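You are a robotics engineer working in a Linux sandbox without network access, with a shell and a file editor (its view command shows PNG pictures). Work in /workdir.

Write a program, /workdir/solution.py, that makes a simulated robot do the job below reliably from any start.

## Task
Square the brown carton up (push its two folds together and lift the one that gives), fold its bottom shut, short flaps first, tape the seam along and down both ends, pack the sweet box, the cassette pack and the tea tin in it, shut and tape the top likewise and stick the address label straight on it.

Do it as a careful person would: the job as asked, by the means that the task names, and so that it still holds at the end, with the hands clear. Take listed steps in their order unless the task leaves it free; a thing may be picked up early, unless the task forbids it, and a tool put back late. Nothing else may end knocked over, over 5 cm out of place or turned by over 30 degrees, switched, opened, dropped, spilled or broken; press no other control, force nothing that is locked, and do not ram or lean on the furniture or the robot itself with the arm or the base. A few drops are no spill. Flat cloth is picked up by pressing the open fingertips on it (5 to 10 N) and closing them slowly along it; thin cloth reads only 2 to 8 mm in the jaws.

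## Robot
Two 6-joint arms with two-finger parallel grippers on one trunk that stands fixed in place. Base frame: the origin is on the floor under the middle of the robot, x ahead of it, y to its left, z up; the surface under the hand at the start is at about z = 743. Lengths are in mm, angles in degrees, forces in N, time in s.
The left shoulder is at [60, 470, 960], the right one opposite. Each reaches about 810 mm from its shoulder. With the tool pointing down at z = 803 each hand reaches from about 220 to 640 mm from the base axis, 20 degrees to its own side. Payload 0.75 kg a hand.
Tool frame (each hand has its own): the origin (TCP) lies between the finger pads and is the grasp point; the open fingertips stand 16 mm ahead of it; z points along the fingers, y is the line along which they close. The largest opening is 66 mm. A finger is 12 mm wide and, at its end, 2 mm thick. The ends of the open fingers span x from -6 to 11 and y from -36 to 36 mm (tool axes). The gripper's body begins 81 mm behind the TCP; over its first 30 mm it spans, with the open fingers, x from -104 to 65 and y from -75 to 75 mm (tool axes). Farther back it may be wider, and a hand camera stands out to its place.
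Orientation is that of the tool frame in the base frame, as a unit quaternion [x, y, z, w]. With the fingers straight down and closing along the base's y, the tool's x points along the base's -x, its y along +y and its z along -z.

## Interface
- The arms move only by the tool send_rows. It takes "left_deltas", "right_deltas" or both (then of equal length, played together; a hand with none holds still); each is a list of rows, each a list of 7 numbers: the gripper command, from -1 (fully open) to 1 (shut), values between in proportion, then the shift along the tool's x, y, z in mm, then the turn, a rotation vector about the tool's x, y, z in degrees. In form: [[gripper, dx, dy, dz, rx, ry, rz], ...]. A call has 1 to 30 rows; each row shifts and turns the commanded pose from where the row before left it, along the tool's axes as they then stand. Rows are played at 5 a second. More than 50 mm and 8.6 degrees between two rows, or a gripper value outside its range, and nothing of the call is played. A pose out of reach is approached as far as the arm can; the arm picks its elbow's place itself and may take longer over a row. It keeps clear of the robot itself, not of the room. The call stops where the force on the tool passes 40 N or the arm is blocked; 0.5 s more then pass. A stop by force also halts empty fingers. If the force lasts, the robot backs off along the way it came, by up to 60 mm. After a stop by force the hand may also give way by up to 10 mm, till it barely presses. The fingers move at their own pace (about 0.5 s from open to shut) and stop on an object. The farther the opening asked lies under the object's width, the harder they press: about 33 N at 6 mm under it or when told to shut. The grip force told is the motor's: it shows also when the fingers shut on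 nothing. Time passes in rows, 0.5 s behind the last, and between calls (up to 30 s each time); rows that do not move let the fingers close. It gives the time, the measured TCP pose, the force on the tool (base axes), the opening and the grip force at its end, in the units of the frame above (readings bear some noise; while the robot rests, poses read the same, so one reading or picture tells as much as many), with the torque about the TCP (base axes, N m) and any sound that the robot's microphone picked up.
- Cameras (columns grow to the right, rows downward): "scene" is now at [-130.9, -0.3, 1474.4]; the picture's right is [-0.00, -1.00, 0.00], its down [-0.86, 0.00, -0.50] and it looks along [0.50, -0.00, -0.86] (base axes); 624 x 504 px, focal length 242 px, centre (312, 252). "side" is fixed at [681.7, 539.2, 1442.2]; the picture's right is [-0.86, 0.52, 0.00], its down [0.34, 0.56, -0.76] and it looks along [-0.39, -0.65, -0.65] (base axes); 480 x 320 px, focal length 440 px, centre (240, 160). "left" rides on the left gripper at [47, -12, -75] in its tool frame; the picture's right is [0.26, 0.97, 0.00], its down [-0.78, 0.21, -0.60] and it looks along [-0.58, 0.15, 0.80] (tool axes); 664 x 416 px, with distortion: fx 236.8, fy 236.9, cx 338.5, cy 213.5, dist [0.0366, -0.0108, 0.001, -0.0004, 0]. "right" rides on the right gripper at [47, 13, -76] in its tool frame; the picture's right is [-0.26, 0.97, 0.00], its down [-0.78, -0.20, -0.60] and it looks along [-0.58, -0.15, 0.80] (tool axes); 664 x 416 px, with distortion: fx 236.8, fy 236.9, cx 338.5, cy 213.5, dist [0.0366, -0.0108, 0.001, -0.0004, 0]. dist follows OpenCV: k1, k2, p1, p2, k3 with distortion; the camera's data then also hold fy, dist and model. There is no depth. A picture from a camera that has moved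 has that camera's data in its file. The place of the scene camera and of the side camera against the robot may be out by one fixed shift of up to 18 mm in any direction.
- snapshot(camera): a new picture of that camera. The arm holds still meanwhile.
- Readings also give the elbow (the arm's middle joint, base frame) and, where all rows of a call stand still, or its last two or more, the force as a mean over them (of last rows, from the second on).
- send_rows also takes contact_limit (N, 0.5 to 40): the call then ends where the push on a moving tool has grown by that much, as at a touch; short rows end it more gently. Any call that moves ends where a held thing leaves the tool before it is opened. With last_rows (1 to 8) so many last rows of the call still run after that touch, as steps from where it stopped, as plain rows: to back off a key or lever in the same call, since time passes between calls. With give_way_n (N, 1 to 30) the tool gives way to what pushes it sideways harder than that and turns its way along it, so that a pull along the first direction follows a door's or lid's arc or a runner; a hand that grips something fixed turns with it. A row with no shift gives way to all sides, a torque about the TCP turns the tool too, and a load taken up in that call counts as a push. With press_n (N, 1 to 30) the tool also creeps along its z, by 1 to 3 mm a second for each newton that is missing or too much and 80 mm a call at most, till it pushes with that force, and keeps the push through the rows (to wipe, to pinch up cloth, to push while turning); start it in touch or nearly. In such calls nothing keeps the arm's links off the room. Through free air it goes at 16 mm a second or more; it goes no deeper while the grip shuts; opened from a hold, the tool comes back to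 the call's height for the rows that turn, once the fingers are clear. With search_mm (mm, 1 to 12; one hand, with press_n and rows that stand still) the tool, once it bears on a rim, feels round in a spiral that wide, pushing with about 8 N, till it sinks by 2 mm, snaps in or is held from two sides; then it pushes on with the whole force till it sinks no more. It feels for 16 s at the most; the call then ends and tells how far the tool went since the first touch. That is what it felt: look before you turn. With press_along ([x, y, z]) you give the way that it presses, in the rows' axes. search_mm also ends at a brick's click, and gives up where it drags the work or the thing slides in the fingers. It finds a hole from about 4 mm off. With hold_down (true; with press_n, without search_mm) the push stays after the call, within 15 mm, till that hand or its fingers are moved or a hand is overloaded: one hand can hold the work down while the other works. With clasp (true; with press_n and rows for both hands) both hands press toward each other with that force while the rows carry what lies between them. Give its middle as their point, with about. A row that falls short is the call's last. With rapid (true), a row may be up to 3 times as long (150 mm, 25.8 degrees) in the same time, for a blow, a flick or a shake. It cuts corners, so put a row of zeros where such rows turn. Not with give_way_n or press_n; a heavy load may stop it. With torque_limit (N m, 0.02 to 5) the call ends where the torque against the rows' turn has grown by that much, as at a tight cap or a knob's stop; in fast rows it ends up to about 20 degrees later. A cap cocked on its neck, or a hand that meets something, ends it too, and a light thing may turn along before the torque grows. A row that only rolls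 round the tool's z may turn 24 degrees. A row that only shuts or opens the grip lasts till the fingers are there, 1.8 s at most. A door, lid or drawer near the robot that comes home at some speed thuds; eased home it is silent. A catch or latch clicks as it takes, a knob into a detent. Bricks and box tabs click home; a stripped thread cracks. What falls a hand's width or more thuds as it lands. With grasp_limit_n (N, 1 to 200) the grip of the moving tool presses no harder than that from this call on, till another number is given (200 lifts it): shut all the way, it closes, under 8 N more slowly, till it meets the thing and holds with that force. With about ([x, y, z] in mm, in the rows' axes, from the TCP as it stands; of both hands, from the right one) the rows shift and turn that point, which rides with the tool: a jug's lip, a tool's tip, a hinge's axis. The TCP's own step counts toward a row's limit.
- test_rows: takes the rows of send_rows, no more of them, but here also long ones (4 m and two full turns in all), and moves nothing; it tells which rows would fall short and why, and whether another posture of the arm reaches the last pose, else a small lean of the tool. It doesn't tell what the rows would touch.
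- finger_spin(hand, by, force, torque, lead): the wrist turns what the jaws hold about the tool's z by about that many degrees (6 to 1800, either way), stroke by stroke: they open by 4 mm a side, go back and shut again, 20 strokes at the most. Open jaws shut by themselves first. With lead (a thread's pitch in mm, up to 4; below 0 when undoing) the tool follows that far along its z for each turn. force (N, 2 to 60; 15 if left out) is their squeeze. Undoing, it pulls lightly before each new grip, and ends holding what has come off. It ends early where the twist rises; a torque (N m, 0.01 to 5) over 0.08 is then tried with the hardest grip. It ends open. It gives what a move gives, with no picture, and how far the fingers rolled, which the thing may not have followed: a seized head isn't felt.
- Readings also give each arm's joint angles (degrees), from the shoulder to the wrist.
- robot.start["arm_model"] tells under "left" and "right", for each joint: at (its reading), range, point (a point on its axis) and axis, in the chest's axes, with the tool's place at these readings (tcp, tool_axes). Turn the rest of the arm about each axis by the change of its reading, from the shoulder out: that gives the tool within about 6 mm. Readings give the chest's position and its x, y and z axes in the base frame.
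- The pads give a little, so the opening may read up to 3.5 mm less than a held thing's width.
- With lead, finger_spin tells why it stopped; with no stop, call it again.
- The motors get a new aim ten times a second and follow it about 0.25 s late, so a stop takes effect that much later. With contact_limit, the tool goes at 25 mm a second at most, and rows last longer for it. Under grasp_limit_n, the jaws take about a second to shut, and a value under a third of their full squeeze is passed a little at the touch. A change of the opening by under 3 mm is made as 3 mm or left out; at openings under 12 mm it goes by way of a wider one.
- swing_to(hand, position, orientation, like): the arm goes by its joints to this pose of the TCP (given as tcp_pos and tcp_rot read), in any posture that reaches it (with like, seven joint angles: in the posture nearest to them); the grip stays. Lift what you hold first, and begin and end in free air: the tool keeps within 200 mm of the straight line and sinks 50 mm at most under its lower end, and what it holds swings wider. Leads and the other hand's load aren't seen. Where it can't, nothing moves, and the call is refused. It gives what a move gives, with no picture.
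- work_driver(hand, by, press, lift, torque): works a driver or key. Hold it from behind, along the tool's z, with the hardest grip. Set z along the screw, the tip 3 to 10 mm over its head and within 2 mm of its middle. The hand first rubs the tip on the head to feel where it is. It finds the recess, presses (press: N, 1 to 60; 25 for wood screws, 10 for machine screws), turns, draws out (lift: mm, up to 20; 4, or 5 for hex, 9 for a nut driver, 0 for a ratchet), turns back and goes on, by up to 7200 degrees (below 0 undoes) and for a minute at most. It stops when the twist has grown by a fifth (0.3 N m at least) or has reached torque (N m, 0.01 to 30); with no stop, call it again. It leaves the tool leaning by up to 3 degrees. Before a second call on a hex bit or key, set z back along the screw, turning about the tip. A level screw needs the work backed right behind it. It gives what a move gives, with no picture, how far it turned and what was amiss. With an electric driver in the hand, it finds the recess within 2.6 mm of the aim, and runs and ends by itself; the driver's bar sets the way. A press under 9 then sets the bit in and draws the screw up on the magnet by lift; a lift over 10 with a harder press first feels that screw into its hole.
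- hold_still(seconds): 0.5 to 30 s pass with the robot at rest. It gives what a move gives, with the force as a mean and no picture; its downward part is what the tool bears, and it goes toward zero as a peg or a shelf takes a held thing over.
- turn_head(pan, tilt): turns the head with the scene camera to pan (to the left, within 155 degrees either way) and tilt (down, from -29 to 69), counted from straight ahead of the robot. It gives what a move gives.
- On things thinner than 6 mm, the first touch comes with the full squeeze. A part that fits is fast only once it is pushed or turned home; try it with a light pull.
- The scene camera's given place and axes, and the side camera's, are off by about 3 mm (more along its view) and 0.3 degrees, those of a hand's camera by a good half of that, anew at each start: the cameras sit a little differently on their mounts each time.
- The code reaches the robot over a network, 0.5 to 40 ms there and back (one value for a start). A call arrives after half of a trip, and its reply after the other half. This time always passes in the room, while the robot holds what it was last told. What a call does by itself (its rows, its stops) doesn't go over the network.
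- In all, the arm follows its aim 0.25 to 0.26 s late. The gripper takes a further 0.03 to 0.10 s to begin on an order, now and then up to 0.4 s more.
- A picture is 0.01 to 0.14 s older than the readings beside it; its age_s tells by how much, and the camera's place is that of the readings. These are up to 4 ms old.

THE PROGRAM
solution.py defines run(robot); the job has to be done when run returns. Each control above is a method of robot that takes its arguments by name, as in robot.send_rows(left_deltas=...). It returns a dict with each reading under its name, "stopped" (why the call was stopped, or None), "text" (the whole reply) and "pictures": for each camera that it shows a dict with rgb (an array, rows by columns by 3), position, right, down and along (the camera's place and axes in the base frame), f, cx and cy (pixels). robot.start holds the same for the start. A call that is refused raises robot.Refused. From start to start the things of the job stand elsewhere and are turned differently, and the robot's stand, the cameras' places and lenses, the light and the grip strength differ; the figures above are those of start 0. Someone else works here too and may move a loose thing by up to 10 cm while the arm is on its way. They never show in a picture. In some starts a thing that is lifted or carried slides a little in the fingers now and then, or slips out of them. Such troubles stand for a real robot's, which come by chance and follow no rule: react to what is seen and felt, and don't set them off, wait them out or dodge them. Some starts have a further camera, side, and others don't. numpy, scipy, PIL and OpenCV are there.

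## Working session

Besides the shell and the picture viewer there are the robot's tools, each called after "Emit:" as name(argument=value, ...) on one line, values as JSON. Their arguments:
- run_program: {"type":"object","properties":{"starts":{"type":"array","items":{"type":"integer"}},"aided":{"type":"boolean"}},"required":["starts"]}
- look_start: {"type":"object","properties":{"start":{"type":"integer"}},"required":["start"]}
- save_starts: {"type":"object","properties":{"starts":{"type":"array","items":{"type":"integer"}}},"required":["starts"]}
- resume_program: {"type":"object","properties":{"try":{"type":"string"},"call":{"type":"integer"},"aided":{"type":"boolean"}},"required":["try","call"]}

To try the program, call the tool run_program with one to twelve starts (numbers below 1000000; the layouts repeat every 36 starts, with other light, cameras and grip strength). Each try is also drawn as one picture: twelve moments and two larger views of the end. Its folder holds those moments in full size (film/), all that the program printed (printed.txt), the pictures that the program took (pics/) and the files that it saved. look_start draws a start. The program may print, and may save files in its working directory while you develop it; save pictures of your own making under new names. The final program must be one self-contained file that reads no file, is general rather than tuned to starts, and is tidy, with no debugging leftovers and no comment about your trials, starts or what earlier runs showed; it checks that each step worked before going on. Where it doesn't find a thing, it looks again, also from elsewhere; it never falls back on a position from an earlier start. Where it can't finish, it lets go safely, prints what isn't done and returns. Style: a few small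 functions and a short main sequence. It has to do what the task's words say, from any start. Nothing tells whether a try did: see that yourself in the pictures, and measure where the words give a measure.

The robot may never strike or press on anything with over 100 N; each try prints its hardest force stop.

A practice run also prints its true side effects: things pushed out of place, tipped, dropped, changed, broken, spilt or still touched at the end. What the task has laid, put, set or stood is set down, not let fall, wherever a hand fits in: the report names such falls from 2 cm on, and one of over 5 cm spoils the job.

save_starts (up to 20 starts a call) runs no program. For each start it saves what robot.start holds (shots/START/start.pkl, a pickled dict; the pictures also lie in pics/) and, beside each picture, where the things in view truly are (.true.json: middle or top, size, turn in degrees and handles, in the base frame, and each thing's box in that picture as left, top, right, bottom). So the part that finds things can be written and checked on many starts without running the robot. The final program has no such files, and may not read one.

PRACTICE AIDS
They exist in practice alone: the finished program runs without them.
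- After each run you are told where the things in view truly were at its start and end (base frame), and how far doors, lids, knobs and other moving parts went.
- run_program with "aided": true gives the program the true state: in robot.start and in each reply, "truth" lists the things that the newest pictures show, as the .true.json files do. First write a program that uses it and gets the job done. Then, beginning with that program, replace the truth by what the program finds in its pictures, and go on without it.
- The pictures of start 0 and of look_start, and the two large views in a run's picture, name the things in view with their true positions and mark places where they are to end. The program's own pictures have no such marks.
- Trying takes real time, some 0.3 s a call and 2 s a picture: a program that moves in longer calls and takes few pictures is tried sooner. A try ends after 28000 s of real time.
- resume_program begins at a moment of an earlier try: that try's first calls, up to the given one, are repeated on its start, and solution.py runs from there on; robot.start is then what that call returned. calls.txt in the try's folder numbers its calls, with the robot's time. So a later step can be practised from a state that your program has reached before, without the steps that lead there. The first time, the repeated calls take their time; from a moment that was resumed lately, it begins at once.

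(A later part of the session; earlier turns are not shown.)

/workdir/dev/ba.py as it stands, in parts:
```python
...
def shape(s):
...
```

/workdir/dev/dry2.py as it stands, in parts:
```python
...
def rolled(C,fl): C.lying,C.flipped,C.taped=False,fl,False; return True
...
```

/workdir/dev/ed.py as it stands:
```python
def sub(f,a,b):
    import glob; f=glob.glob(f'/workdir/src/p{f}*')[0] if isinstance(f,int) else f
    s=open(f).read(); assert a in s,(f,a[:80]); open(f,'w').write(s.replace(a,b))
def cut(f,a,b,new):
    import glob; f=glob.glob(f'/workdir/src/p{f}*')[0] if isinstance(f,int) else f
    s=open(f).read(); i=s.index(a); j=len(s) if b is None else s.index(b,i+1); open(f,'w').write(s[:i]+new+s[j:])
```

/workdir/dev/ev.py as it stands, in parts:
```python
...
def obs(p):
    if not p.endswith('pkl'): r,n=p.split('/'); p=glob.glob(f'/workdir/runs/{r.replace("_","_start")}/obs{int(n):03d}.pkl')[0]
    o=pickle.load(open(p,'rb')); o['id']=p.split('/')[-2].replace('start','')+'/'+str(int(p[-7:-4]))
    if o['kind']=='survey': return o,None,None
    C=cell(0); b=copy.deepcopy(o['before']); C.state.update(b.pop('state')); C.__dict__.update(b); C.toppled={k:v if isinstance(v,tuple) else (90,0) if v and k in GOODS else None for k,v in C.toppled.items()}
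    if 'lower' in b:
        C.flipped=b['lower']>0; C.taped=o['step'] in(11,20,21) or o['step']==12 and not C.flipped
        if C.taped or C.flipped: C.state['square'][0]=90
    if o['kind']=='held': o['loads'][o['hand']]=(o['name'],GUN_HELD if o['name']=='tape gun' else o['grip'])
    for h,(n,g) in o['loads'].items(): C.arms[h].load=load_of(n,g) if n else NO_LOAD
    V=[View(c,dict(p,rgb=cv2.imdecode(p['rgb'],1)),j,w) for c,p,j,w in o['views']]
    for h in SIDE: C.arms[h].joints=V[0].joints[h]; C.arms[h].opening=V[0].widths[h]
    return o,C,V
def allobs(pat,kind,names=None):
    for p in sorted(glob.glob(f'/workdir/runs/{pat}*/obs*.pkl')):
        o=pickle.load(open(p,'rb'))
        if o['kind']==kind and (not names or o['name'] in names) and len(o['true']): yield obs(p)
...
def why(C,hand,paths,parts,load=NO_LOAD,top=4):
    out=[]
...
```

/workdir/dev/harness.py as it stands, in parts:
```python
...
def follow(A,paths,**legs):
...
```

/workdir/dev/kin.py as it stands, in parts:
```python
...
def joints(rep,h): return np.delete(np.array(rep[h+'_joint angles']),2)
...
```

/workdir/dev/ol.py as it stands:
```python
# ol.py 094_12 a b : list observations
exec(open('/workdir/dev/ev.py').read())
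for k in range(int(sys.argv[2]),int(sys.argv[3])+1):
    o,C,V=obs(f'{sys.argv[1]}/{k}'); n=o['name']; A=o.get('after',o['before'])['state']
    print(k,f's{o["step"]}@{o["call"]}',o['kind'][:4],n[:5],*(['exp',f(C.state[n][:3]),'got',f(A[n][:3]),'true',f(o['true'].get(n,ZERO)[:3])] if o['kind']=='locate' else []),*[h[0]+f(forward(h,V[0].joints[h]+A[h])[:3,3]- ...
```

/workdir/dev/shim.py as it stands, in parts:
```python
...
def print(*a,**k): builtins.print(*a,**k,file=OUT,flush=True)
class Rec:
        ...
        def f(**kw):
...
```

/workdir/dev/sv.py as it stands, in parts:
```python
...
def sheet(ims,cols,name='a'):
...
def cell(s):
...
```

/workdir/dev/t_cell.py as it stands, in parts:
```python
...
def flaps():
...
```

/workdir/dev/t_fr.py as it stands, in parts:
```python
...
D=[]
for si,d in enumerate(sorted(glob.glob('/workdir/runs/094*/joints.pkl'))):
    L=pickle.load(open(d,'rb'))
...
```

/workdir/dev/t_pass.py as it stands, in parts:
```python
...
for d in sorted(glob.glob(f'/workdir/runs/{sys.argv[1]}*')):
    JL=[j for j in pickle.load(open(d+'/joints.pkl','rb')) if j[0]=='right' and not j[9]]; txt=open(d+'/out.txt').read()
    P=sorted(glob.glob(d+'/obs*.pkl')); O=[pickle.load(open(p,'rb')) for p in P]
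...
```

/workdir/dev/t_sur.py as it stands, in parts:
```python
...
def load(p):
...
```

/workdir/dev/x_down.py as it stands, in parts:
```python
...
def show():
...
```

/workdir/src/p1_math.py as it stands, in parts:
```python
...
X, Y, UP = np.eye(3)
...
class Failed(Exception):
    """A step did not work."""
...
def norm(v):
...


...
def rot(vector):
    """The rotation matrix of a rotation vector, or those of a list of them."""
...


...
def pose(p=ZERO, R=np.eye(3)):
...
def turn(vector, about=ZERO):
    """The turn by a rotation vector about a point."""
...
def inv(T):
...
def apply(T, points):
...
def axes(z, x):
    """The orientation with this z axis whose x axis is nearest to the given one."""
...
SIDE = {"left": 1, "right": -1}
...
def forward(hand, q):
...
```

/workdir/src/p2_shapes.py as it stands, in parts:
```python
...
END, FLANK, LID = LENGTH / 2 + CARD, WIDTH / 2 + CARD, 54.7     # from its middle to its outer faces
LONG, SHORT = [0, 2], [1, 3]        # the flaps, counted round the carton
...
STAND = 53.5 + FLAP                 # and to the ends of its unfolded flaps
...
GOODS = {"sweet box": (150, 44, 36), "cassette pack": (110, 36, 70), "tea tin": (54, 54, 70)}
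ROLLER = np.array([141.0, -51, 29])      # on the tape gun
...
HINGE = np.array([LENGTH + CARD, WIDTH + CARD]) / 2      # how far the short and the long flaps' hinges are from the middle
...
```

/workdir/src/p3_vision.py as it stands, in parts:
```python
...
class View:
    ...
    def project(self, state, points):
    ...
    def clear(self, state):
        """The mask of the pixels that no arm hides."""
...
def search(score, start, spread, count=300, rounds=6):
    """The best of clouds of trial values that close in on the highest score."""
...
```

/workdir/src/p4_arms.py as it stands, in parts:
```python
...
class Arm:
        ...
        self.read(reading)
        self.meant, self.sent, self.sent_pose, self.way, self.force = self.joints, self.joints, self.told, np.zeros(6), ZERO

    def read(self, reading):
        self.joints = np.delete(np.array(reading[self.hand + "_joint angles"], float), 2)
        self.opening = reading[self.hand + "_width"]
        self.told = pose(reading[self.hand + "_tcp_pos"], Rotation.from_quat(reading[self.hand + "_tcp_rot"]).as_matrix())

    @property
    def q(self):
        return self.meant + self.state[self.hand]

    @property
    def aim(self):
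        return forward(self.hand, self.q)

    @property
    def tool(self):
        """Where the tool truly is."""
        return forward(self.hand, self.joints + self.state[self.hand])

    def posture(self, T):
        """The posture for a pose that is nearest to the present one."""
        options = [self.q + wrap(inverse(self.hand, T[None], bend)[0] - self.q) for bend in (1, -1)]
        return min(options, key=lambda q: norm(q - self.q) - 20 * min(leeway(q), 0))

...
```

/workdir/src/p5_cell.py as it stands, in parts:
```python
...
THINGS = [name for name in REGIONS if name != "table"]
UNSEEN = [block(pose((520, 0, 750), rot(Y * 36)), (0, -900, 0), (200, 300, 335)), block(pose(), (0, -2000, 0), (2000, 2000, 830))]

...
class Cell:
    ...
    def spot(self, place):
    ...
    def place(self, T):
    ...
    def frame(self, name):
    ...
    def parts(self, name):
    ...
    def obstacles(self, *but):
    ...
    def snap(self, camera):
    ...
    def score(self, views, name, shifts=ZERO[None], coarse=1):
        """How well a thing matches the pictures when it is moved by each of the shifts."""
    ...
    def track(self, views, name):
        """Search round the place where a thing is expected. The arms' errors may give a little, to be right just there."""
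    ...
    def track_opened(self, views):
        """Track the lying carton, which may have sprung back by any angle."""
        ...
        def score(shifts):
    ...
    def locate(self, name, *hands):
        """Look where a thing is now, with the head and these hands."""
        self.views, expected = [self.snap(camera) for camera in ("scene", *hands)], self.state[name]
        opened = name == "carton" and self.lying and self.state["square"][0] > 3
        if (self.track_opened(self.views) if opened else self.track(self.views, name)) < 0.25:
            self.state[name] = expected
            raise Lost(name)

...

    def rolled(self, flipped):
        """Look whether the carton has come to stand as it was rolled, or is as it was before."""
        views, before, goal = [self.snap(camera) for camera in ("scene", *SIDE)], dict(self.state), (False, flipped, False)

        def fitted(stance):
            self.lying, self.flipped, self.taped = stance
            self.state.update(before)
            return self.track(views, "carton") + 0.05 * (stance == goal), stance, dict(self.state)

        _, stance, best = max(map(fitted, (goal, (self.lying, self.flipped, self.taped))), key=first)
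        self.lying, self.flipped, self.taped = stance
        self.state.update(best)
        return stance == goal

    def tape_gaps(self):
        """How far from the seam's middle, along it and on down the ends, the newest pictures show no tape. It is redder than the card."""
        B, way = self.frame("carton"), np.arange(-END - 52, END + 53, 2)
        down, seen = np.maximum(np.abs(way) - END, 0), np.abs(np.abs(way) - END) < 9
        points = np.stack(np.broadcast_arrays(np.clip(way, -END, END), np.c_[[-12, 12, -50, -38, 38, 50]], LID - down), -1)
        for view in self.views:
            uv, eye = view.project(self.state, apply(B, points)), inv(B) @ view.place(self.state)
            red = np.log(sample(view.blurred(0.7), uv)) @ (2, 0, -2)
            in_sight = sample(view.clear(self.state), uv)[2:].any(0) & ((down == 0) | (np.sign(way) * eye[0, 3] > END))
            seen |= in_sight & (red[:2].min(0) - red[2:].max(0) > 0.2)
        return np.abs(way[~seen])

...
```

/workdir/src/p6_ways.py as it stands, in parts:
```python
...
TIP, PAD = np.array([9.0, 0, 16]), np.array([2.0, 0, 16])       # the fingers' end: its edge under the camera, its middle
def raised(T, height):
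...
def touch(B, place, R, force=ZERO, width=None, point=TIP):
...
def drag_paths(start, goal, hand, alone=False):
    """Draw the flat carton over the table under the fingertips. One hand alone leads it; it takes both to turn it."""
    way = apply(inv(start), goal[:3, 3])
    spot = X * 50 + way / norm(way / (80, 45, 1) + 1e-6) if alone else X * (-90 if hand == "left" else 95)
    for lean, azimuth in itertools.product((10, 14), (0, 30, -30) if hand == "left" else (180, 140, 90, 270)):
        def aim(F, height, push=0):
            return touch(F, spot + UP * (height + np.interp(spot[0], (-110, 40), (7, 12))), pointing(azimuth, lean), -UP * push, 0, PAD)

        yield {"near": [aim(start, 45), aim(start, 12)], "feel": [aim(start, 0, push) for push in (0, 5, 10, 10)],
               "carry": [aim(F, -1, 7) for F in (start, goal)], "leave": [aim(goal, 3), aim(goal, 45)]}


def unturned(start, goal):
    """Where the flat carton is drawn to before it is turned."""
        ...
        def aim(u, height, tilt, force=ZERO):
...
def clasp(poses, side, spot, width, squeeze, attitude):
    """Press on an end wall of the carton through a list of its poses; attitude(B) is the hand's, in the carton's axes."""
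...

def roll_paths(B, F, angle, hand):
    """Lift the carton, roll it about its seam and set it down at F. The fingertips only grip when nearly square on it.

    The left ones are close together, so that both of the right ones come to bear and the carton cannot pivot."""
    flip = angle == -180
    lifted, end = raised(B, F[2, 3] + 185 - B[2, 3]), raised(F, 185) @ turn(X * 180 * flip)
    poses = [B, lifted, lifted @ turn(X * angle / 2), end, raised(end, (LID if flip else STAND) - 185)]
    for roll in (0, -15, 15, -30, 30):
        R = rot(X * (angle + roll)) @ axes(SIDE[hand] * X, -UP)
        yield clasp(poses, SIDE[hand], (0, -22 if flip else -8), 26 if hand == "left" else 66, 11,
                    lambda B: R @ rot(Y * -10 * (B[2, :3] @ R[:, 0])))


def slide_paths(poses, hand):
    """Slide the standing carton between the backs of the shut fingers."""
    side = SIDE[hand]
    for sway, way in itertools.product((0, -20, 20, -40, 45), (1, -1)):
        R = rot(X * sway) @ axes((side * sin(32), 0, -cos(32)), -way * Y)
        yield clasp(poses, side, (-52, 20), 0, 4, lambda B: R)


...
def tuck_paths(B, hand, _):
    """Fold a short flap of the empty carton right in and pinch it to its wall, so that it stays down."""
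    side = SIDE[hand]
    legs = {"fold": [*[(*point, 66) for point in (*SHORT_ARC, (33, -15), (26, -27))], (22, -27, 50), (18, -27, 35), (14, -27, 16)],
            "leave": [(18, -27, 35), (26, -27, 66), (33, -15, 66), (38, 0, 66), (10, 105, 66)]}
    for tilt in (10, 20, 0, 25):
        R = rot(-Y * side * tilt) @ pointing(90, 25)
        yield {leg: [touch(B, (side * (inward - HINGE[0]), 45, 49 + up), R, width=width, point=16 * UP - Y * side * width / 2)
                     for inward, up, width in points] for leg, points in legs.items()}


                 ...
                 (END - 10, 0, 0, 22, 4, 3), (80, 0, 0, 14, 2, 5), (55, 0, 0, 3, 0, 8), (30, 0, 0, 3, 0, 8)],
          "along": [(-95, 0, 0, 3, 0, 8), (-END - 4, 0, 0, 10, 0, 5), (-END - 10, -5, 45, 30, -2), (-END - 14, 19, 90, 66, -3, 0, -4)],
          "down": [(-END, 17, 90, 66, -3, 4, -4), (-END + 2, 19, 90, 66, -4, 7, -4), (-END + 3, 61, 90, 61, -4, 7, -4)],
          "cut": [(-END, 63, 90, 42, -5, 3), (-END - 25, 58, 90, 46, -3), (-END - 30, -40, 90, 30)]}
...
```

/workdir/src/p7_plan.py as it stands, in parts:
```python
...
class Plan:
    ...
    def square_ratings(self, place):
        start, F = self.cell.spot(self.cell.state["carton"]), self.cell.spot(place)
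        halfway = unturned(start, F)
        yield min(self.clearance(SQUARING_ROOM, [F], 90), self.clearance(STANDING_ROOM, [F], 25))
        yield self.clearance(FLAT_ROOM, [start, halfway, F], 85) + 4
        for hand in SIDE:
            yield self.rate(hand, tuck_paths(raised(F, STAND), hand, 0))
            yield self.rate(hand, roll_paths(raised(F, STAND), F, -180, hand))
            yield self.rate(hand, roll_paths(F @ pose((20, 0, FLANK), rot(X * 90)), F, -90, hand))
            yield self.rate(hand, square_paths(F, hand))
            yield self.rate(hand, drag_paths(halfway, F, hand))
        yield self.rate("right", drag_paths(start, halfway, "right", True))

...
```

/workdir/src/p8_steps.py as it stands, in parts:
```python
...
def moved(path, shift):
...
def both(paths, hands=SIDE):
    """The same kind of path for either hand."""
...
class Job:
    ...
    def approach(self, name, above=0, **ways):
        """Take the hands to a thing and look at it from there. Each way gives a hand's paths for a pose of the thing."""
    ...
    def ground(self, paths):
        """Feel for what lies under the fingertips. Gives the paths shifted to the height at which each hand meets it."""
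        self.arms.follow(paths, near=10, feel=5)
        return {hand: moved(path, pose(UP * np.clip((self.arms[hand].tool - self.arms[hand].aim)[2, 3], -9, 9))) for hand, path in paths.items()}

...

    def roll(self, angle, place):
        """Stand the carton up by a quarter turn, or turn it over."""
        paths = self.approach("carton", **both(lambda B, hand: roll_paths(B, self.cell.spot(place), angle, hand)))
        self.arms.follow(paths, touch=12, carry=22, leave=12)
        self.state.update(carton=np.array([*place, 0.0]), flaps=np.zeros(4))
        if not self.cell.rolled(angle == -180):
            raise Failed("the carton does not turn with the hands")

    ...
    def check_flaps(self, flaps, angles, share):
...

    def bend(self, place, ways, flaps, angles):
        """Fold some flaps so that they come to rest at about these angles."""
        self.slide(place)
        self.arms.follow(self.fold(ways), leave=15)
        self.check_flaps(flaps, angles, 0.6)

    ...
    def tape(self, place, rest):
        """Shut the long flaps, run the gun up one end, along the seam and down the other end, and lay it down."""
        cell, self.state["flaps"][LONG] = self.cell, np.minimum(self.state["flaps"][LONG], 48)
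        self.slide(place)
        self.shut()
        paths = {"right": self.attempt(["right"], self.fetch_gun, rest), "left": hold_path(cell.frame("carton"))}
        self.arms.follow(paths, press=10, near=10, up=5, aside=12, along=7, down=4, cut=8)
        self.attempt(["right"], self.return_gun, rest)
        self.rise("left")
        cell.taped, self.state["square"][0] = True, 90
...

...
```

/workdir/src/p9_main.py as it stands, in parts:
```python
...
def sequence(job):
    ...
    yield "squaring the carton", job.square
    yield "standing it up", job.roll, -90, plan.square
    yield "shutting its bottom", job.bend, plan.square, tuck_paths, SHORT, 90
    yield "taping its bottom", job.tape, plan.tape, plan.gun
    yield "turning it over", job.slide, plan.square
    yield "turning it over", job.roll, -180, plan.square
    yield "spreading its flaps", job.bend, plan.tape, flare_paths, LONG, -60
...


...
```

```bash
cd /workdir && cat > dev/down.py <<'E'
exec(open('/workdir/dev/ev.py').read())
for d in sorted(sum([glob.glob(f'/workdir/runs/{r}_start*') for r in sys.argv[1:]],[])):
    try: JL=pickle.load(open(d+'/joints.pkl','rb'))
    except Exception: continue
    O=[pickle.load(open(p,'rb')) for p in sorted(glob.glob(d+'/obs*.pkl'))]; txt=open(d+'/out.txt').read()
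    for a,b in zip(O,O[1:]):
        if b['kind']=='held' and b['name']=='tape gun' and a['name']=='carton':
            S=a['after']['state']; n=b['call']; h=LID if a['after']['flipped'] else STAND
            B=[pose((*c[:2],S['table'][3]+h),rot(UP*c[2])) for c in (S['carton'],a['true']['carton'])]
            R=[x for x in JL if x[0]=='right' and not x[-1] and n<x[1]<n+12 and abs(x[4]-7*1.0595)<.1]
            if not R: continue
            x=R[-1]; T=forward('right',x[6]+S['right']); snd=' '.join(re.findall(rf'\[(?:{x[1]}|{x[1]+1}|{x[1]+2}) [ripsna, ]*\]',txt))
            print(d[-11:].replace('start',''),x[1],'est',f(apply(inv(B[0])@T@inv(b['got']),ROLLER)+[END+17.5,0,-LID]),'true',f(apply(inv(B[1])@T@inv(b['true']),ROLLER)+[END+17.5,0,-LID]),'box',f((inv(B[1])@B[0])[:2,3]),f(S['carton'][2]-a['true']['carton'][2]),f(x[6]),re.sub(r'\d+ |,','',snd))
E
OMP_NUM_THREADS=1 timeout 200 python3 dev/down.py 109 118
```

```text
109_14 221 est (10 -6 -60) true (7 -2 -60) box (-2 2) (-0) (96 36 78 -74 77 42) [rip rip] [snap]
109_14 441 est (9 -6 -62) true (5 -3 -60) box (-6 1) (-0) (98 43 83 -78 75 54) [rip rip snap rip] [rip snap]
109_20 261 est (11 -6 -61) true (13 -1 -60) box (-1 2) (0) (96 37 73 -71 79 29) [rip] [snap]
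109_20 470 est (10 -6 -61) true (13 -1 -61) box (-0 1) (-0) (100 34 97 -80 70 51) [rip snap rip] [snap]
109_21 278 est (33 6 -23) true (31 11 -24) box (1 -2) (-1) (97 30 88 -79 73 33) [rip rip] [snap]
109_22 238 est (6 -5 -60) true (5 -3 -58) box (-4 2) (0) (97 34 78 -75 79 32) [rip rip] [snap]
109_22 444 est (10 -4 -59) true (11 1 -58) box (-3 3) (-0) (99 39 84 -76 78 42) [rip snap rip] [snap]
109_23 226 est (9 -3 -59) true (6 -2 -62) box (2 -2) (-0) (96 36 77 -70 78 32) [rip] [snap]
109_23 449 est (11 -6 -63) true (9 -3 -64) box (-1 -2) (-0) (98 37 94 -76 71 49) [rip snap rip] [snap]
109_25 235 est (12 -5 -60) true (9 1 -61) box (-2 -2) (-0) (97 33 80 -73 76 38) [rip rip] [snap]
109_25 453 est (12 -6 -62) true (12 -3 -62) box (0 -2) (-1) (99 37 90 -77 72 51) [rip snap rip] [snap]
109_27 258 est (12 -5 -62) true (13 0 -61) box (1 1) (-0) (98 34 81 -76 77 40) [rip] [snap]
109_27 473 est (10 -4 -58) true (11 1 -57) box (-0 1) (-0) (96 44 77 -78 75 46) [rip snap rip] [snap]
109_29 265 est (11 -5 -60) true (6 -1 -61) box (1 -1) (-0) (95 33 81 -70 74 41) [rip] [snap]
109_29 483 est (15 -5 -61) true (9 -2 -62) box (-0 -2) (-0) (97 36 93 -75 69 54) [rip snap rip] [snap]
109_33 241 est (10 -3 -57) true (7 -1 -60) box (-0 -2) (-0) (90 30 86 -74 67 36) [rip rip] [snap]
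109_33 446 est (7 -6 -63) true (3 -3 -64) box (-2 -1) (-0) (93 35 96 -78 66 51) [rip snap rip] [snap]
109_35 248 est (15 -4 -58) true (9 -1 -59) box (2 -3) (-0) (95 34 79 -68 78 39) [rip rip] [snap]
109_35 451 est (16 -6 -62) true (10 -2 -62) box (2 -2) (-0) (98 35 95 -73 74 55) [rip snap rip] [snap]
/109_9 248 est (9 -2 -58) true (8 0 -59) box (-0 -1) (-0) (98 34 78 -72 77 36) [rip] [snap]
/109_9 467 est (9 -5 -61) true (10 -4 -61) box (-1 -2) (0) (101 38 88 -76 73 49) [rip snap rip] [rip snap]
118_36 249 est (10 -6 -58) true (7 -2 -57) box (-2 1) (-0) (97 34 80 -77 72 39) [rip] [snap]
118_36 466 est (10 -8 -64) true (7 -1 -62) box (-3 1) (-0) (99 38 90 -81 69 53) [rip snap rip] [snap]
118_38 230 est (10 -5 -60) true (7 -1 -61) box (0 -3) (-0) (98 30 85 -74 73 40) [rip rip] [snap]
118_38 447 est (6 -6 -64) true (4 -1 -64) box (1 -4) (-1) (99 36 92 -77 70 52) [rip snap rip] [snap]
118_39 244 est (11 -3 -56) true (12 0 -54) box (-2 0) (0) (97 33 82 -75 77 38) [rip] [snap]
118_39 466 est (11 -5 -60) true (12 -1 -57) box (-2 1) (0) (97 42 82 -77 76 48) [rip snap rip] [snap]
118_40 263 est (10 -4 -61) true (5 -9 -62) box (-1 -3) (0) (99 37 72 -72 83 30) [rip] [snap]
118_41 242 est (7 -4 -58) true (3 -1 -59) box (-0 -1) (-1) (97 35 78 -72 77 39) [rip rip] [snap]
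118_41 462 est (9 -6 -61) true (4 -3 -60) box (-3 -1) (-0) (99 38 90 -76 72 53) [rip snap rip] [snap]
118_42 268 est (31 9 -14) true (29 15 -13) box (-1 -4) (-0) (96 34 78 -80 75 32) [rip rip] [rip] [snap]
118_42 332 est (33 8 -13) true (29 14 -14) box (-3 -4) (-0) (97 37 73 -79 76 29) [rip rip] [rip] [snap]
118_42 448 est (30 7 -18) true (28 11 -17) box (-4 -4) (0) (98 30 85 -80 74 34) [rip] [rip rip] [snap]
118_42 533 est (31 6 -18) true (27 13 -18) box (-4 -4) (-0) (99 30 85 -80 74 34) [rip] [rip rip] [snap]
118_42 766 est (8 -7 -64) true (9 -2 -63) box (-1 -5) (-1) (100 39 89 -80 71 52) [rip rip snap rip] [snap]
118_43 264 est (8 -6 -60) true (3 -4 -59) box (-1 -3) (-0) (98 32 83 -75 74 38) [rip] [snap]
118_43 484 est (9 -7 -64) true (4 -5 -63) box (-2 -2) (-0) (99 37 91 -79 70 51) [rip snap rip] [rip snap]
118_44 264 est (7 -5 -63) true (6 -4 -65) box (-1 -1) (-0) (96 38 72 -70 81 34) [rip] [snap]
118_44 476 est (8 -4 -61) true (8 -3 -64) box (1 1) (0) (99 35 94 -77 71 52) [rip snap rip] [snap]
118_47 225 est (31 8 -13) true (34 15 -12) box (-4 3) (-0) (96 32 81 -79 74 29) [rip rip] [rip rip] [snap]
118_47 289 est (33 8 -13) true (35 15 -10) box (-5 1) (-0) (96 35 77 -79 75 28) [rip] [rip rip] [snap]
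118_47 368 est (10 -4 -59) true (13 3 -58) box (-5 2) (-0) (98 32 86 -77 73 38) [rip rip] [snap]
118_47 607 est (10 -7 -62) true (9 -0 -62) box (-4 2) (-0) (99 36 95 -82 68 53) [rip snap rip] [rip snap]
118_48 248 est (7 -3 -63) true (11 5 -60) box (1 1) (-1) (96 34 82 -74 73 39) [rip] [snap]
118_48 467 est (12 -8 -63) true (8 -1 -62) box (-4 -2) (-1) (99 38 93 -79 69 54) [rip snap rip] [snap]
```

```bash
cd /workdir && cat > /tmp/d2.py <<'E'
exec(open('/workdir/dev/ev.py').read())
for d in sorted(sum([glob.glob(f'/workdir/runs/{r}_start*') for r in sys.argv[1:]],[])):
    try: JL=pickle.load(open(d+'/joints.pkl','rb'))
    except Exception: continue
    O=[pickle.load(open(p,'rb')) for p in sorted(glob.glob(d+'/obs*.pkl'))]; txt=open(d+'/out.txt').read()
    for i,(a,b) in enumerate(zip(O,O[1:])):
        if b['kind']=='held' and b['name']=='tape gun' and a['name']=='carton' and not a['after']['flipped']:
            S=a['after']['state']; n=b['call']; h=STAND; c=O[i+1]; e=next((o for o in O[i+1:] if o['name']=='carton'),a)
            B=[pose((*c[:2],S['table'][3]+h),rot(UP*c[2])) for c in (S['carton'],a['true']['carton'],e['true']['carton'])]
            R=[x for x in JL if x[0]=='right' and not x[-1] and n<x[1]<n+12 and abs(x[4]-7*1.0595)<.1]
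            if not R: continue
            P=lambda x,k,g: f(apply(inv(B[k])@forward('right',x[6]+S['right'])@inv(g),ROLLER)+[END+17.5,0,-LID])
            x=R[-1]; y=[z for z in JL if z[0]=='right' and z[1]==x[1]-1][0]
            print(d[-11:].replace('start',''),'before est',P(y,0,b['got']),'true',P(y,1,b['true']),P(y,1,c['true']) if c['kind']=='held' else '','end',P(x,0,b['got']),'box moved',f((inv(B[1])@B[2])[:2,3]))
E
OMP_NUM_THREADS=1 timeout 200 python3 /tmp/d2.py 109 118
```

```text
109_14 before est (-8 1 -7) true (-11 5 -7) (-11 5 -7) end (10 -6 -60) box moved (-1 3)
109_20 before est (-11 -1 -11) true (-8 4 -10) (-8 4 -10) end (11 -6 -61) box moved (-0 0)
109_21 before est (-5 5 8) true (-7 11 7) (-7 11 7) end (33 6 -23) box moved (-23 1)
109_22 before est (-12 1 -8) true (-13 2 -6) (-13 2 -6) end (6 -5 -60) box moved (-9 3)
109_23 before est (-8 1 -6) true (-11 3 -10) (-11 3 -10) end (9 -3 -59) box moved (-2 -0)
109_25 before est (-10 0 -8) true (-12 6 -9) (-12 6 -9) end (12 -5 -60) box moved (0 1)
109_27 before est (-9 3 -7) true (-8 8 -5) (-8 8 -5) end (12 -5 -62) box moved (-0 1)
109_29 before est (-10 -0 -7) true (-14 4 -8) (-14 4 -8) end (11 -5 -60) box moved (0 1)
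109_33 before est (-7 2 -5) true (-9 5 -8) (-9 5 -8) end (10 -3 -57) box moved (7 4)
109_35 before est (-7 2 -3) true (-12 5 -4) (-12 5 -4) end (15 -4 -58) box moved (0 1)
/109_9 before est (-8 2 -6) true (-9 4 -7) (-9 4 -7) end (9 -2 -58) box moved (0 3)
118_36 before est (-8 -1 -6) true (-12 3 -5) (-12 3 -5) end (10 -6 -58) box moved (-0 2)
118_38 before est (-9 -0 -5) true (-12 4 -6) (-12 4 -6) end (10 -5 -60) box moved (6 6)
118_39 before est (-9 2 -4) true (-9 5 -1) (-9 5 -1) end (11 -3 -56) box moved (-0 2)
118_40 before est (-12 2 -7) true (-17 -3 -8) (-17 -3 -8) end (10 -4 -61) box moved (-0 2)
118_41 before est (-10 -0 -8) true (-13 4 -9) (-13 4 -9) end (7 -4 -58) box moved (-0 4)
118_42 before est (-11 3 -1) true (-13 9 0) (-13 9 0) end (31 9 -14) box moved (-12 1)
118_42 before est (-9 2 0) true (-13 9 0) (-13 9 0) end (33 8 -13) box moved (-15 1)
118_42 before est (-8 4 4) true (-10 9 5) (-10 9 5) end (30 7 -18) box moved (-23 2)
118_42 before est (-11 2 -5) true (-15 9 -4) (-15 9 -4) end (31 6 -18) box moved (-8 -0)
118_43 before est (-10 -0 -7) true (-15 2 -7) (-15 2 -7) end (8 -6 -60) box moved (0 3)
118_44 before est (-9 -1 -8) true (-10 0 -11) (-10 0 -11) end (7 -5 -63) box moved (-0 2)
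118_47 before est (-9 1 -6) true (-7 8 -5) (-7 8 -5) end (31 8 -13) box moved (-6 2)
118_47 before est (-9 1 -3) true (-7 8 0) (-7 8 0) end (33 8 -13) box moved (-11 -0)
118_47 before est (-9 0 -6) true (-5 8 -3) (-5 8 -3) end (10 -4 -59) box moved (5 0)
118_48 before est (-11 2 -7) true (-7 10 -3) (-7 10 -3) end (7 -3 -63) box moved (-0 2)
```

```bash
cd /workdir && cat > /tmp/d3.py <<'E'
exec(open('/workdir/dev/ev.py').read())
for d in sorted(sum([glob.glob(f'/workdir/runs/{r}_start*') for r in sys.argv[1:]],[])):
    try: JL=pickle.load(open(d+'/joints.pkl','rb'))
    except Exception: continue
    O=[o for o in (pickle.load(open(p,'rb')) for p in sorted(glob.glob(d+'/obs*.pkl'))) if o['step']==10]; txt=open(d+'/out.txt').read()
    if len(O)<2: continue
    a,b=O[-2:]; S=a['after']['state']; B=[pose((*c[:2],S['table'][3]+STAND),rot(UP*c[2])) for c in (S['carton'],a['true']['carton'],b['true']['carton'])]
    out=[]
    for h in SIDE:
        x=[x for x in JL if x[0]==h and not x[-1] and x[1]==a['call']+1][0]
        out.append(f((inv(B[0])@forward(h,x[6]+S[h])-inv(B[0])@forward(h,x[7]+S[h]))[:3,3]))
    print(d[-11:].replace('start',''),a['call'],re.search(r'dz (\S+)',txt)[1],*out,'boxerr',f((inv(B[1])@B[0])[:2,3]),'moved',f((inv(B[1])@B[2])[:2,3]),f(b['true']['square']),'true',f(b['true']['flaps'][[3,1]]),'seen',re.findall(r'\[flaps.*?\]',txt)[:1])
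E
OMP_NUM_THREADS=1 timeout 200 python3 /tmp/d3.py 109 118; sed -n '185,193p' runs/118_start37/calls.txt
```

```text
109_14 157 (-0.1) (2 -0 9) (1 0 1) boxerr (-2 -2) moved (-3 -0) (88) true (86 89) seen []
109_20 197 (1.3) (1 2 9) (-0 0 1) boxerr (-1 -3) moved (1 -0) (90) true (84 89) seen []
109_21 186 (0.8) (3 -0 6) (-1 1 4) boxerr (3 0) moved (1 3) (87) true (98 99) seen ['[flaps (88 99 35 99) (88 92 33 83)]']
109_22 174 (2.5) (4 -0 6) (-1 0 1) boxerr (-4 -2) moved (-4 0) (87) true (98 99) seen []
109_23 157 (2.1) (1 1 7) (-3 2 3) boxerr (2 -5) moved (-1 3) (90) true (83 88) seen []
109_25 170 (3.1) (2 -1 7) (-2 0 0) boxerr (-1 -4) moved (-3 -1) (89) true (86 88) seen []
109_27 193 (0.9) (2 -1 7) (0 2 3) boxerr (0 -3) moved (-0 2) (88) true (86 88) seen ['[flaps (89 92 90 92) (89 92 90 76)]']
109_29 198 (-1.3) (0 1 6) (-0 1 2) boxerr (2 -2) moved (1 4) (88) true (88 87) seen []
109_33 176 (1.3) (2 1 5) (2 0 -0) boxerr (1 -2) moved (0 0) (88) true (91 92) seen []
109_35 185 (-1.9) (2 -0 7) (-0 3 4) boxerr (4 -2) moved (-1 1) (90) true (86 87) seen []
109_40 193 (3.4) (-5 3 -0) (4 15 20) boxerr (1 19) moved (13 -13) (75) true (0 -1) seen ['[flaps (-12 90 9 90) (-13 90 9 1)]']
/109_9 184 (1.0) (2 0 7) (-0 2 1) boxerr (1 -3) moved (-1 0) (87) true (85 91) seen []
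118_36 185 (-1.8) (3 -0 6) (2 -0 -0) boxerr (-2 -3) moved (-1 -0) (87) true (99 100) seen []
118_37 189 (1.0) (0 0 15) (1 1 1) boxerr (-0 -1) moved (4 1) (87) true (76 94) seen ['[flaps (1 90 -1 90) (1 95 0 75)]']
118_38 163 (-1.5) (-1 0 7) (-1 3 3) boxerr (3 -1) moved (2 2) (87) true (96 96) seen []
118_39 175 (0.7) (3 -1 4) (1 -0 1) boxerr (-1 -3) moved (-1 1) (89) true (88 90) seen []
118_40 200 (1.1) (4 0 11) (-3 0 2) boxerr (3 -4) moved (-1 0) (88) true (83 86) seen ['[flaps (-64 0 -72 0) (2 0 -72 0)]']
118_41 176 (-1.7) (2 -0 7) (-1 -0 1) boxerr (2 -2) moved (-1 -2) (91) true (87 89) seen []
118_42 199 (1.2) (3 1 10) (-1 1 4) boxerr (1 -6) moved (1 2) (87) true (83 93) seen []
118_43 197 (0.0) (2 -1 8) (-0 2 1) boxerr (2 -3) moved (1 1) (88) true (86 91) seen []
118_44 197 (3.4) (1 1 7) (-3 1 2) boxerr (-0 5) moved (-3 1) (88) true (87 87) seen []
118_47 157 (1.9) (1 -0 6) (-1 1 2) boxerr (-4 -3) moved (-4 3) (87) true (85 89) seen []
118_48 184 (-1.5) (1 -1 5) (1 -1 -0) boxerr (-0 -2) moved (-1 -0) (88) true (90 90) seen []
185 391.6 s send_rows
186 392.3 s send_rows
187 392.4 s snapshot
188 392.4 s snapshot
189 392.5 s snapshot
190 399.3 s send_rows
191 400.1 s send_rows
192 403.6 s hold_still
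193 406.8 s send_rows
```

```bash
cd /workdir && python3 dev/ol.py 118_40 36 38; cat > /tmp/d4.py <<'E'
exec(open('/workdir/dev/ev.py').read())
for d in sorted(sum([glob.glob(f'/workdir/runs/{r}_start*') for r in sys.argv[1:]],[])):
    try: JL=pickle.load(open(d+'/joints.pkl','rb'))
    except Exception: continue
    O=[o for o in (pickle.load(open(p,'rb')) for p in sorted(glob.glob(d+'/obs*.pkl'))) if o['step']==13]
    if len(O)<2: continue
    a,b=O[-2:]; S=a['after']['state']; B=[pose((*c[:2],S['table'][3]+STAND),rot(UP*c[2])) for c in (S['carton'],a['true']['carton'],b['true']['carton'])]
    out=[]
    for h in SIDE:
        x=[x for x in JL if x[0]==h and not x[-1] and x[1]==a['call']+1][0]; T=inv(B[1])@forward(h,x[6]+S[h])
        out+=[h[0],f(apply(T,PAD)+X*SIDE[h]*END),f(np.degrees(T[1:3,2]))]
        for k in (2,3):
            x=[x for x in JL if x[0]==h and not x[-1] and x[1]==a['call']+k][0]; T=inv(B[1])@forward(h,x[6]+S[h]); out+=[f(np.degrees(T[1:3,2]))]
        out+=[f(S[h])]
    print(d[-11:].replace('start',''),*out)
E
OMP_NUM_THREADS=1 timeout 200 python3 /tmp/d4.py 118; sed -n '306,316p' runs/118_start40/calls.txt | tr '\n' ' '; ls runs/118_start40/film
```

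```text
36 s12@296 loca carto exp (330 -130 -90) got (327 -131 -90) true (325 -127 -90) l(276 10 162) r(279 -273 162)
37 s13@308 loca carto exp (327 -131 -90) got (323 -128 -89) true (324 -127 -90) l(327 22 107) r(329 -282 106)
38 s13@316 loca carto exp (330 -130 -90) got (321 -126 -90) true (343 -126 -91) l(326 23 80) r(333 -278 82)
118_36 l (1 -3 -21) (-3 -9) (2 -1) (-2 -9) (-0 1 -0 -1 1 -1) r (-1 -4 -24) (-2 -9) (2 -1) (-3 -9) (-1 0 -0 4 1 -3)
118_38 l (2 -0 -21) (-0 -10) (-0 -0) (0 -10) (-0 0 -0 1 -0 -4) r (5 -2 -22) (-2 -9) (3 -1) (-3 -9) (-1 0 -0 0 2 -1)
118_39 l (-0 -2 -22) (-0 -10) (-0 -0) (-1 -10) (-0 -0 0 1 -1 -1) r (-3 -1 -23) (-3 -9) (2 -1) (-2 -10) (-0 -0 0 2 -1 -1)
118_40 l (4 -7 -21) (-2 -9) (3 -1) (-2 -8) (0 -0 -0 2 -3 6) r (-2 0 -24) (-4 -9) (1 -1) (-3 -9) (-0 -0 0 2 -2 2)
118_41 l (1 1 -19) (-0 -10) (-0 -0) (-0 -10) (-0 0 0 2 -1 -0) r (1 -2 -25) (-2 -9) (3 -1) (-2 -9) (0 0 -0 -0 0 -3)
118_42 l (6 -4 -21) (-2 -9) (2 -1) (-3 -9) (1 -0 1 -0 -3 4) r (1 -5 -23) (-3 -9) (2 -1) (-3 -9) (-2 -0 0 4 2 -2)
118_43 l (3 -3 -22) (-0 -10) (-0 -0) (-0 -10) (1 -0 0 -0 -2 1) r (1 -1 -23) (-2 -9) (2 -1) (-3 -9) (-1 0 0 2 0 -1)
118_44 l (2 -2 -20) (0 -10) (0 0) (0 -10) (-0 -0 -0 1 -0 -4) r (0 5 -23) (-3 -9) (1 -1) (-3 -10) (0 0 -0 -0 -0 -1)
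118_47 l (-4 -1 -21) (-2 -9) (2 -1) (-2 -10) (-0 0 -0 -1 1 -0) r (-4 -4 -23) (-2 -9) (2 -1) (-3 -9) (-1 -0 -1 3 2 0)
118_48 l (-1 -1 -20) (-3 -9) (2 -1) (-3 -9) (1 1 -0 -2 0 -1) r (-0 -6 -25) (-3 -8) (5 -3) (-4 -7) (0 0 -0 0 2 -1)
306 656.3 s snapshot 307 656.3 s snapshot 308 656.3 s snapshot 309 659.0 s send_rows 310 665.6 s send_rows 311 672.1 s send_rows 312 673.3 s send_rows 313 674.6 s send_rows 314 674.6 s snapshot 315 674.6 s snapshot 316 674.7 s snapshot 00_0s.png
01_67s.png
02_201s.png
03_311s.png
04_424s.png
05_488s.png
06_608s.png
07_709s.png
08_744s.png
09_792s.png
10_936s.png
11_972s.png
```

```bash
cd /workdir && cat > /tmp/d5.py <<'E'
exec(open('/workdir/dev/ev.py').read())
K=pickle.load(open('runs/118_start49/ck7.pkl','rb')); C=cell(49); C.state.update(K['cell'].pop('state')); C.__dict__.update(K['cell']); P=K['plan']; print(C.state['carton'],P['square'],C.state['feeder'])
F=C.spot(C.state['carton']); G=C.spot(P['square']); H=unturned(F,G); print(C.place(H))
for s,e in ((F,G@turn(UP*3)),(F,G),(H,G),(H,G@turn(UP*3))): print(why(C,'left',drag_paths(s,e,'left'),C.obstacles('table','carton')))
for d in sorted(glob.glob('/workdir/runs/118_start*')+glob.glob('/workdir/runs/109_start40')):
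    for st in (9,13):
        L=[p for p in sorted(glob.glob(d+'/obs*.pkl')) if pickle.load(open(p,'rb'))['step']==st]
        if L:
            o,C,V=obs(L[-1]); a=o['after']; C.state.update(a.pop('state')); C.__dict__.update(a); C.toppled={}; print(o['id'],f(C.score(V,'carton'),2),end=' ')
E
OMP_NUM_THREADS=1 timeout 200 python3 /tmp/d5.py
```

```text
[ 393.2 -155.5 -107.6    0. ] [ 380. -130.  -90.] [ 665.5   95.4 -102.2    0. ]
[ 389.1 -131.4 -107.6    0. ]
#4:q3@0/12=-9 | #1:q3@0/12=-23 | #3:q3@0/12=-24 | #0:q3@0/12=-29
#4:q3@0/12=-9 | #1:q3@0/12=-23 | #3:q3@0/12=-24 | #0:q3@0/12=-29
#4:q2@6/12=3 | #1:q2@6/12=-2 | #3:q2@6/12=-3 | #0:q3@0/12=-18
#4:q2@6/12=3 | #1:q2@6/12=-2 | #3:q2@6/12=-3 | #0:q3@0/12=-18
109_40/16 (0.35) 118_36/20 (0.48) 118_36/38 (0.49) 118_37/20 (0.50) 118_38/16 (0.56) 118_38/34 (0.57) 118_39/18 (0.61) 118_39/36 (0.64) 118_40/20 (0.55) 118_40/38 (0.45) 118_41/18 (0.50) 118_41/36 (0.55) 118_42/22 (0.35) 118_42/73 (0.45) 118_43/21 (0.55) 118_43/39 (0.57) 118_44/20 (0.46) 118_44/38 (0.51) 118_47/16 (0.45) 118_47/52 (0.53) 118_48/20 (0.56) 118_48/38 (0.56) 
```

```bash
cd /workdir && cat > /tmp/e.py <<'E'
exec(open('/workdir/dev/ed.py').read())
cut(5,'    def rolled(self','    def tape_gaps','''    def rolled(self, stances):
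        """Look whether the carton has come to rest in the last of these stances, or has stayed behind in another one."""
        views, before, taped = [self.snap(camera) for camera in ("scene", *SIDE)], dict(self.state), self.taped

        def assume(stance, state):
            (self.lying, self.flipped), self.taped = stance, taped and stance == stances[0]
            self.state.update(state)

        def fitted(stance):
            assume(stance, before)
            return self.track(views, "carton") + 0.05 * (stance == stances[-1]), stance, dict(self.state)

        assume(*max(map(fitted, stances), key=first)[1:])
        return (self.lying, self.flipped) == stances[-1]

''')
sub(5,'''UNSEEN = [''','''STANCES = [(True, False), (False, False), (True, True), (False, True)]      # by quarter turns: the carton lies, it is flipped
UNSEEN = [''')
cut(8,'    def roll(self','    def slide','''    def roll(self, place, flipped):
        """Stand the carton up, with its bottom up or flipped."""
        stances = STANCES[STANCES.index((self.cell.lying, self.cell.flipped)):STANCES.index((False, flipped)) + 1]
        paths = self.approach("carton", **both(lambda B, hand: roll_paths(B, self.cell.spot(place), flipped, hand)))
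        self.arms.follow(paths, touch=12, carry=22, leave=12)
        self.state.update(carton=np.array([*place, 0.0]), flaps=np.zeros(4))
        if not self.cell.rolled(stances):
            raise Failed("the carton does not turn with the hands")

''')
cut(6,'def roll_paths','def slide_paths','''def roll_paths(B, F, flipped, hand):
    """Lift the carton, roll it about its seam and stand it at F. The fingertips only grip when nearly square on it.

    The left ones are close together, so that both of the right ones come to bear and the carton cannot pivot."""
    angle, spot = (-180, -22) if B[2, 2] > 0.5 else (-90, 22 if flipped else -8)
    lifted, end = raised(B, F[2, 3] + 185 - B[2, 3]), raised(F, 185) @ turn(X * 180 * (angle == -180))
    poses = [B, lifted, lifted @ turn(X * angle / 2), end, raised(end, (LID if flipped else STAND) - 185)]
    for roll in (0, -15, 15, -30, 30):
        R = rot(X * (angle + roll)) @ axes(SIDE[hand] * X, -UP)
        yield clasp(poses, SIDE[hand], (0, spot), 26 if hand == "left" else 66, 17 if flipped else 14,
                    lambda B: R @ rot(Y * -10 * (B[2, :3] @ R[:, 0])))


''')
sub(7,'F, -180, hand','F, True, hand'); sub(7,'F, -90, hand','F, False, hand')
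sub(9,'job.roll, -90, plan.square','job.roll, plan.square, False'); sub(9,'job.roll, -180, plan.square','job.roll, plan.square, True')
# drag
cut(6,'    spot = X * 50 + way','        def aim(F, height','''    holds = ((0, 35), (10, 14), (0, 30, -30, 55)) if hand == "left" else ([0], (10, 14), (180, 140, 90, 270))
    for back, lean, azimuth in itertools.product(*holds):
        spot = X * 50 + way / norm(way / (80, 45, 1) + 1e-6) if alone else X * (-90 if hand == "left" else 95) - Y * back

''')
# tuck
sub(6,'''        yield {leg: [touch(B, (side * (inward - HINGE[0]), 45, 49 + up), R, width=width, point=16 * UP - Y * side * width / 2)
''','''        yield {leg: [touch(B, (side * (inward - HINGE[0]), 45, 49 + up), R, -UP * push * (width < 60), width, 16 * UP - Y * side * width / 2)
''')
sub(6,'''    side = SIDE[hand]
    legs = {"fold": [*[(*point, 66)''','''    side, push = SIDE[hand], 5 if hand == "left" else 2
    legs = {"fold": [*[(*point, 66)''')
sub(8,'''    def bend(self, place, ways, flaps, angles):
        """Fold some flaps so that they come to rest at about these angles."""''','''    def bend(self, place, ways, flaps, angles, share=0.6):
        """Fold some flaps so that they come to rest at these angles, or at such a share of them."""''')
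sub(8,'self.check_flaps(flaps, angles, 0.6)','self.check_flaps(flaps, angles, share)')
sub(9,'tuck_paths, SHORT, 90','tuck_paths, SHORT, 90, 0.88')
# last tape leg
sub(6,'(-END - 14, 19, 90, 66, -3, 0, -4)','(-END - 14, 27, 90, 66, -3, 0, -4)')
sub(6,'[(-END, 17, 90, 66, -3, 4, -4), (-END + 2, 19, 90','[(-END - 8, 27, 90, 66, -3, 0, -4), (-END, 26, 90, 66, -3, 4, -4), (-END + 2, 28, 90')
sub(8,'''        self.arms.follow(paths, press=10, near=10, up=5, aside=12, along=7, down=4, cut=8)
''','''        self.arms.follow(paths, press=10, near=10, up=5, aside=12, along=7)
        self.arms.follow({"right": moved(paths["right"], pose(UP * -max(self.arms["right"].excess, 0)))}, down=4, cut=8)
''')
sub(8,'np.clip((self.arms[hand].tool - self.arms[hand].aim)[2, 3], -9, 9)','self.arms[hand].excess')
sub(4,'''    def posture(self, T):''','''    @property
    def excess(self):
        """How much higher the tool is than it is meant to be."""
        return np.clip((self.tool - self.aim)[2, 3], -9, 9)

    def posture(self, T):''')
E
python3 /tmp/e.py; grep -n "roll" dev/dry2.py | head; cat > /tmp/d6.py <<'E'
exec(open('/workdir/dev/ev.py').read())
for n in ('118_40/38','118_42/73','118_36/38','118_47/52'):
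    o,C,V=obs(n); it=iter(V); C.snap=lambda c:next(it); _t=C.track
    def tr(v,n): s=_t(v,n); print(f'{s:.2f}',end=' '); return s
    C.track=tr; print(n,C.rolled(STANCES[1:]),C.lying,C.flipped)
import collections; S=collections.defaultdict(list)
for r in ('109','118'):
  for o,C,V in allobs(r,'locate',[*GOODS,'tape gun','feeder']):
    C.state.update(o['after']['state']); S[o['name']].append((round(C.score(V,o['name'])[0],2),o['id'],o['step']))
for k,v in S.items(): print(k,len(v),*[f'{a}:{b}:{c}' for a,b,c in sorted(v)[:9]])
E
OMP_NUM_THREADS=1 timeout 400 python3 /tmp/d6.py
```

```text
24:def rolled(C,fl): C.lying,C.flipped,C.taped=False,fl,False; return True
25:Cell.rolled=rolled
0.37 0.60 0.44 118_40/38 False True True
0.40 0.28 0.45 118_42/73 True False True
0.44 0.31 0.49 118_36/38 True False True
0.44 0.24 0.52 118_47/52 True False True
cassette pack 88 0.44:109_9/50:16 0.48:118_42/10:3 0.49:109_25/48:16 0.51:109_29/52:16 0.51:109_35/51:16 0.53:118_39/4:1 0.56:109_20/51:16 0.56:118_38/46:16 0.57:109_20/4:1
sweet box 89 0.2:109_20/10:3 0.35:109_33/10:3 0.35:109_9/46:15 0.35:118_42/81:15 0.36:109_29/10:3 0.37:118_42/78:15 0.39:109_22/10:3 0.39:118_48/43:15 0.4:109_29/48:15
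tea tin 90 0.12:118_47/67:17 0.15:118_49/4:1 0.24:118_47/69:17 0.3:109_14/10:3 0.35:118_38/10:3 0.39:118_43/11:3 0.39:118_43/52:17 0.41:109_29/56:17 0.41:118_38/47:17
tape gun 119 0.19:109_21/37:11 0.53:118_41/61:19 0.54:118_41/27:11 0.55:109_25/61:19 0.55:109_25/68:20 0.55:118_41/31:11 0.56:109_25/65:19 0.56:109_29/72:20 0.56:118_41/65:19
feeder 23 0.65:109_27/73:22 0.66:118_43/72:22 0.73:118_39/69:22 0.73:118_44/71:22 0.74:109_9/11:6 0.75:109_21/11:6 0.75:109_21/12:6 0.75:109_9/71:22 0.75:118_36/73:22
```

```bash
cd /workdir && sed -i 's/+ 0.05 \* (stance == stances/+ 0.09 * (stance == stances/' src/p5_cell.py && cat > dev/near.py <<'E'
# near.py obs... : crops round the thing with its overlay
exec(open('/workdir/dev/ev.py').read())
ims=[]
for name in sys.argv[1:]:
    o,C,V=obs(name); C.state.update(o['after']['state']); n=o['name']
    for v in V[:2]:
        c=v.project(C.state,apply(C.frame(n),UP*30)); sc=4 if v.camera=='scene' else 1; r=120//sc
        x,y=int(np.clip(c[0],r,v.rgb.shape[1]-r)),int(np.clip(c[1],r,v.rgb.shape[0]-r)); s=C.score([v],n)[0]
        v.rgb=np.where(v.clear(C.state)[...,None],v.rgb,v.rgb//2+np.uint8([0,0,60])); im=show(v,C.state,C.parts(n),sc,(x-r,y-r,x+r,y+r)).copy(); cv2.putText(im,f'{name} {s:.2f}',(2,12),0,.45,(255,255,0)); ims.append(im)
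sheet(ims,4)
E
OMP_NUM_THREADS=1 timeout 100 python3 dev/near.py 118_47/67 118_49/4 109_20/10 109_14/10
```

```text
(no output)
```

View /workdir/v/a.png

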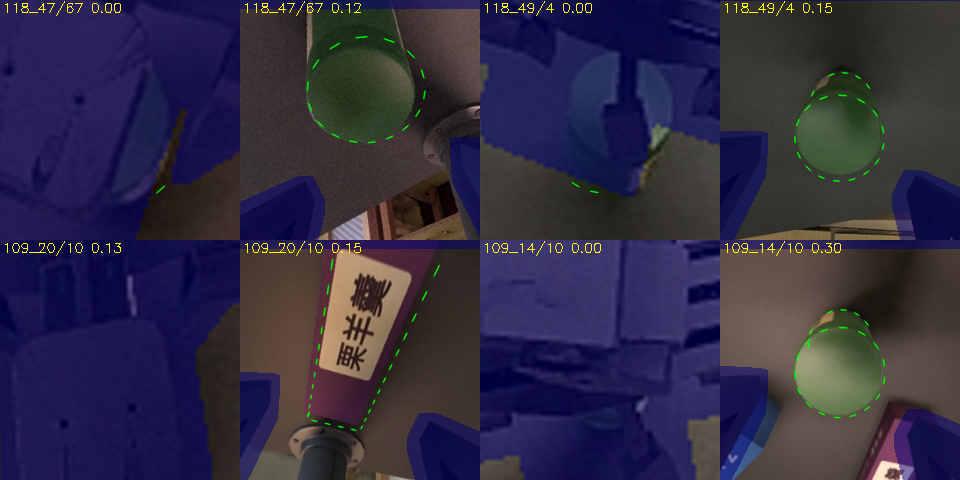

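```bash
cd /workdir && cat > /tmp/e.py <<'E'
exec(open('/workdir/dev/ed.py').read())
sub(5,'''        """Look where a thing is now, with the head and these hands."""''','''        """Look where a thing is now, with the head and these hands. On the dark plate it shows but faintly."""''')
sub(5,'''        if (self.track_opened(self.views) if opened else self.track(self.views, name)) < 0.25:
''','''        score = self.track_opened(self.views) if opened else self.track(self.views, name)
        if score < (0.1 if expected[3] > 50 and norm(self.state[name] - expected) < 12 else 0.25):
''')
E
python3 /tmp/e.py; cat dall; FRESH=1 timeout 560 ./dall 2>&1 | tail -40 | cut -c1-150
```

```text
#!/bin/bash
export OMP_NUM_THREADS=1; cd /workdir; (timeout 560 python3 dev/dry2.py $(seq 0 9) $(seq 11 17) > /tmp/a.txt 2>&1 &  timeout 560 python3 dev/dry2.py $(seq 18 35) > /tmp/b.txt 2>&1; wait); cat /tmp/a.txt /tmp/b.txt | tr -d "'" | cut -c1-190
0 FAIL 11 tape the right hand does not get at the carton (5) tape/r:-9 tape/r:-9 tape/r:-9 tape/r:-9 [tape254, attempt355, fetch_gun268, bring246, app
1 FAIL 11 tape the right hand does not get at the carton (7) tape/r:-9 tape/r:-9 tape/r:-9 tape/r:-9 [tape254, attempt355, fetch_gun268, bring246, app
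ValueError (False, [(True, False), (False, False)]) is not in list [(/dev/dry2.py, 47), (/p8_steps.py, 195)]
18 FAIL 11 tape the right hand does not get at the carton (4) tape/r:-9 tape/r:-9 tape/r:-9 tape/r:-9 [tape254, attempt355, fetch_gun268, bring246, ap
19 FAIL 11 tape the right hand does not get at the carton (7) tape/r:-9 tape/r:-9 tape/r:-9 tape/r:-9 [tape254, attempt355, fetch_gun268, bring246, ap
20 FAIL 11 tape the right hand does not get at the carton (6) tape/r:-9 tape/r:-9 tape/r:-9 tape/r:-9 [tape254, attempt355, fetch_gun268, bring246, ap
21 FAIL 11 tape the right hand does not get at the carton (-1)F tape/r:-14 tape/r:-14 tape/r:-14 tape/r:-14 [tape254, attempt355, fetch_gun268, bring2
ValueError (False, [(True, False), (False, False)]) is not in list [(/dev/dry2.py, 47), (/p8_steps.py, 195)]
```

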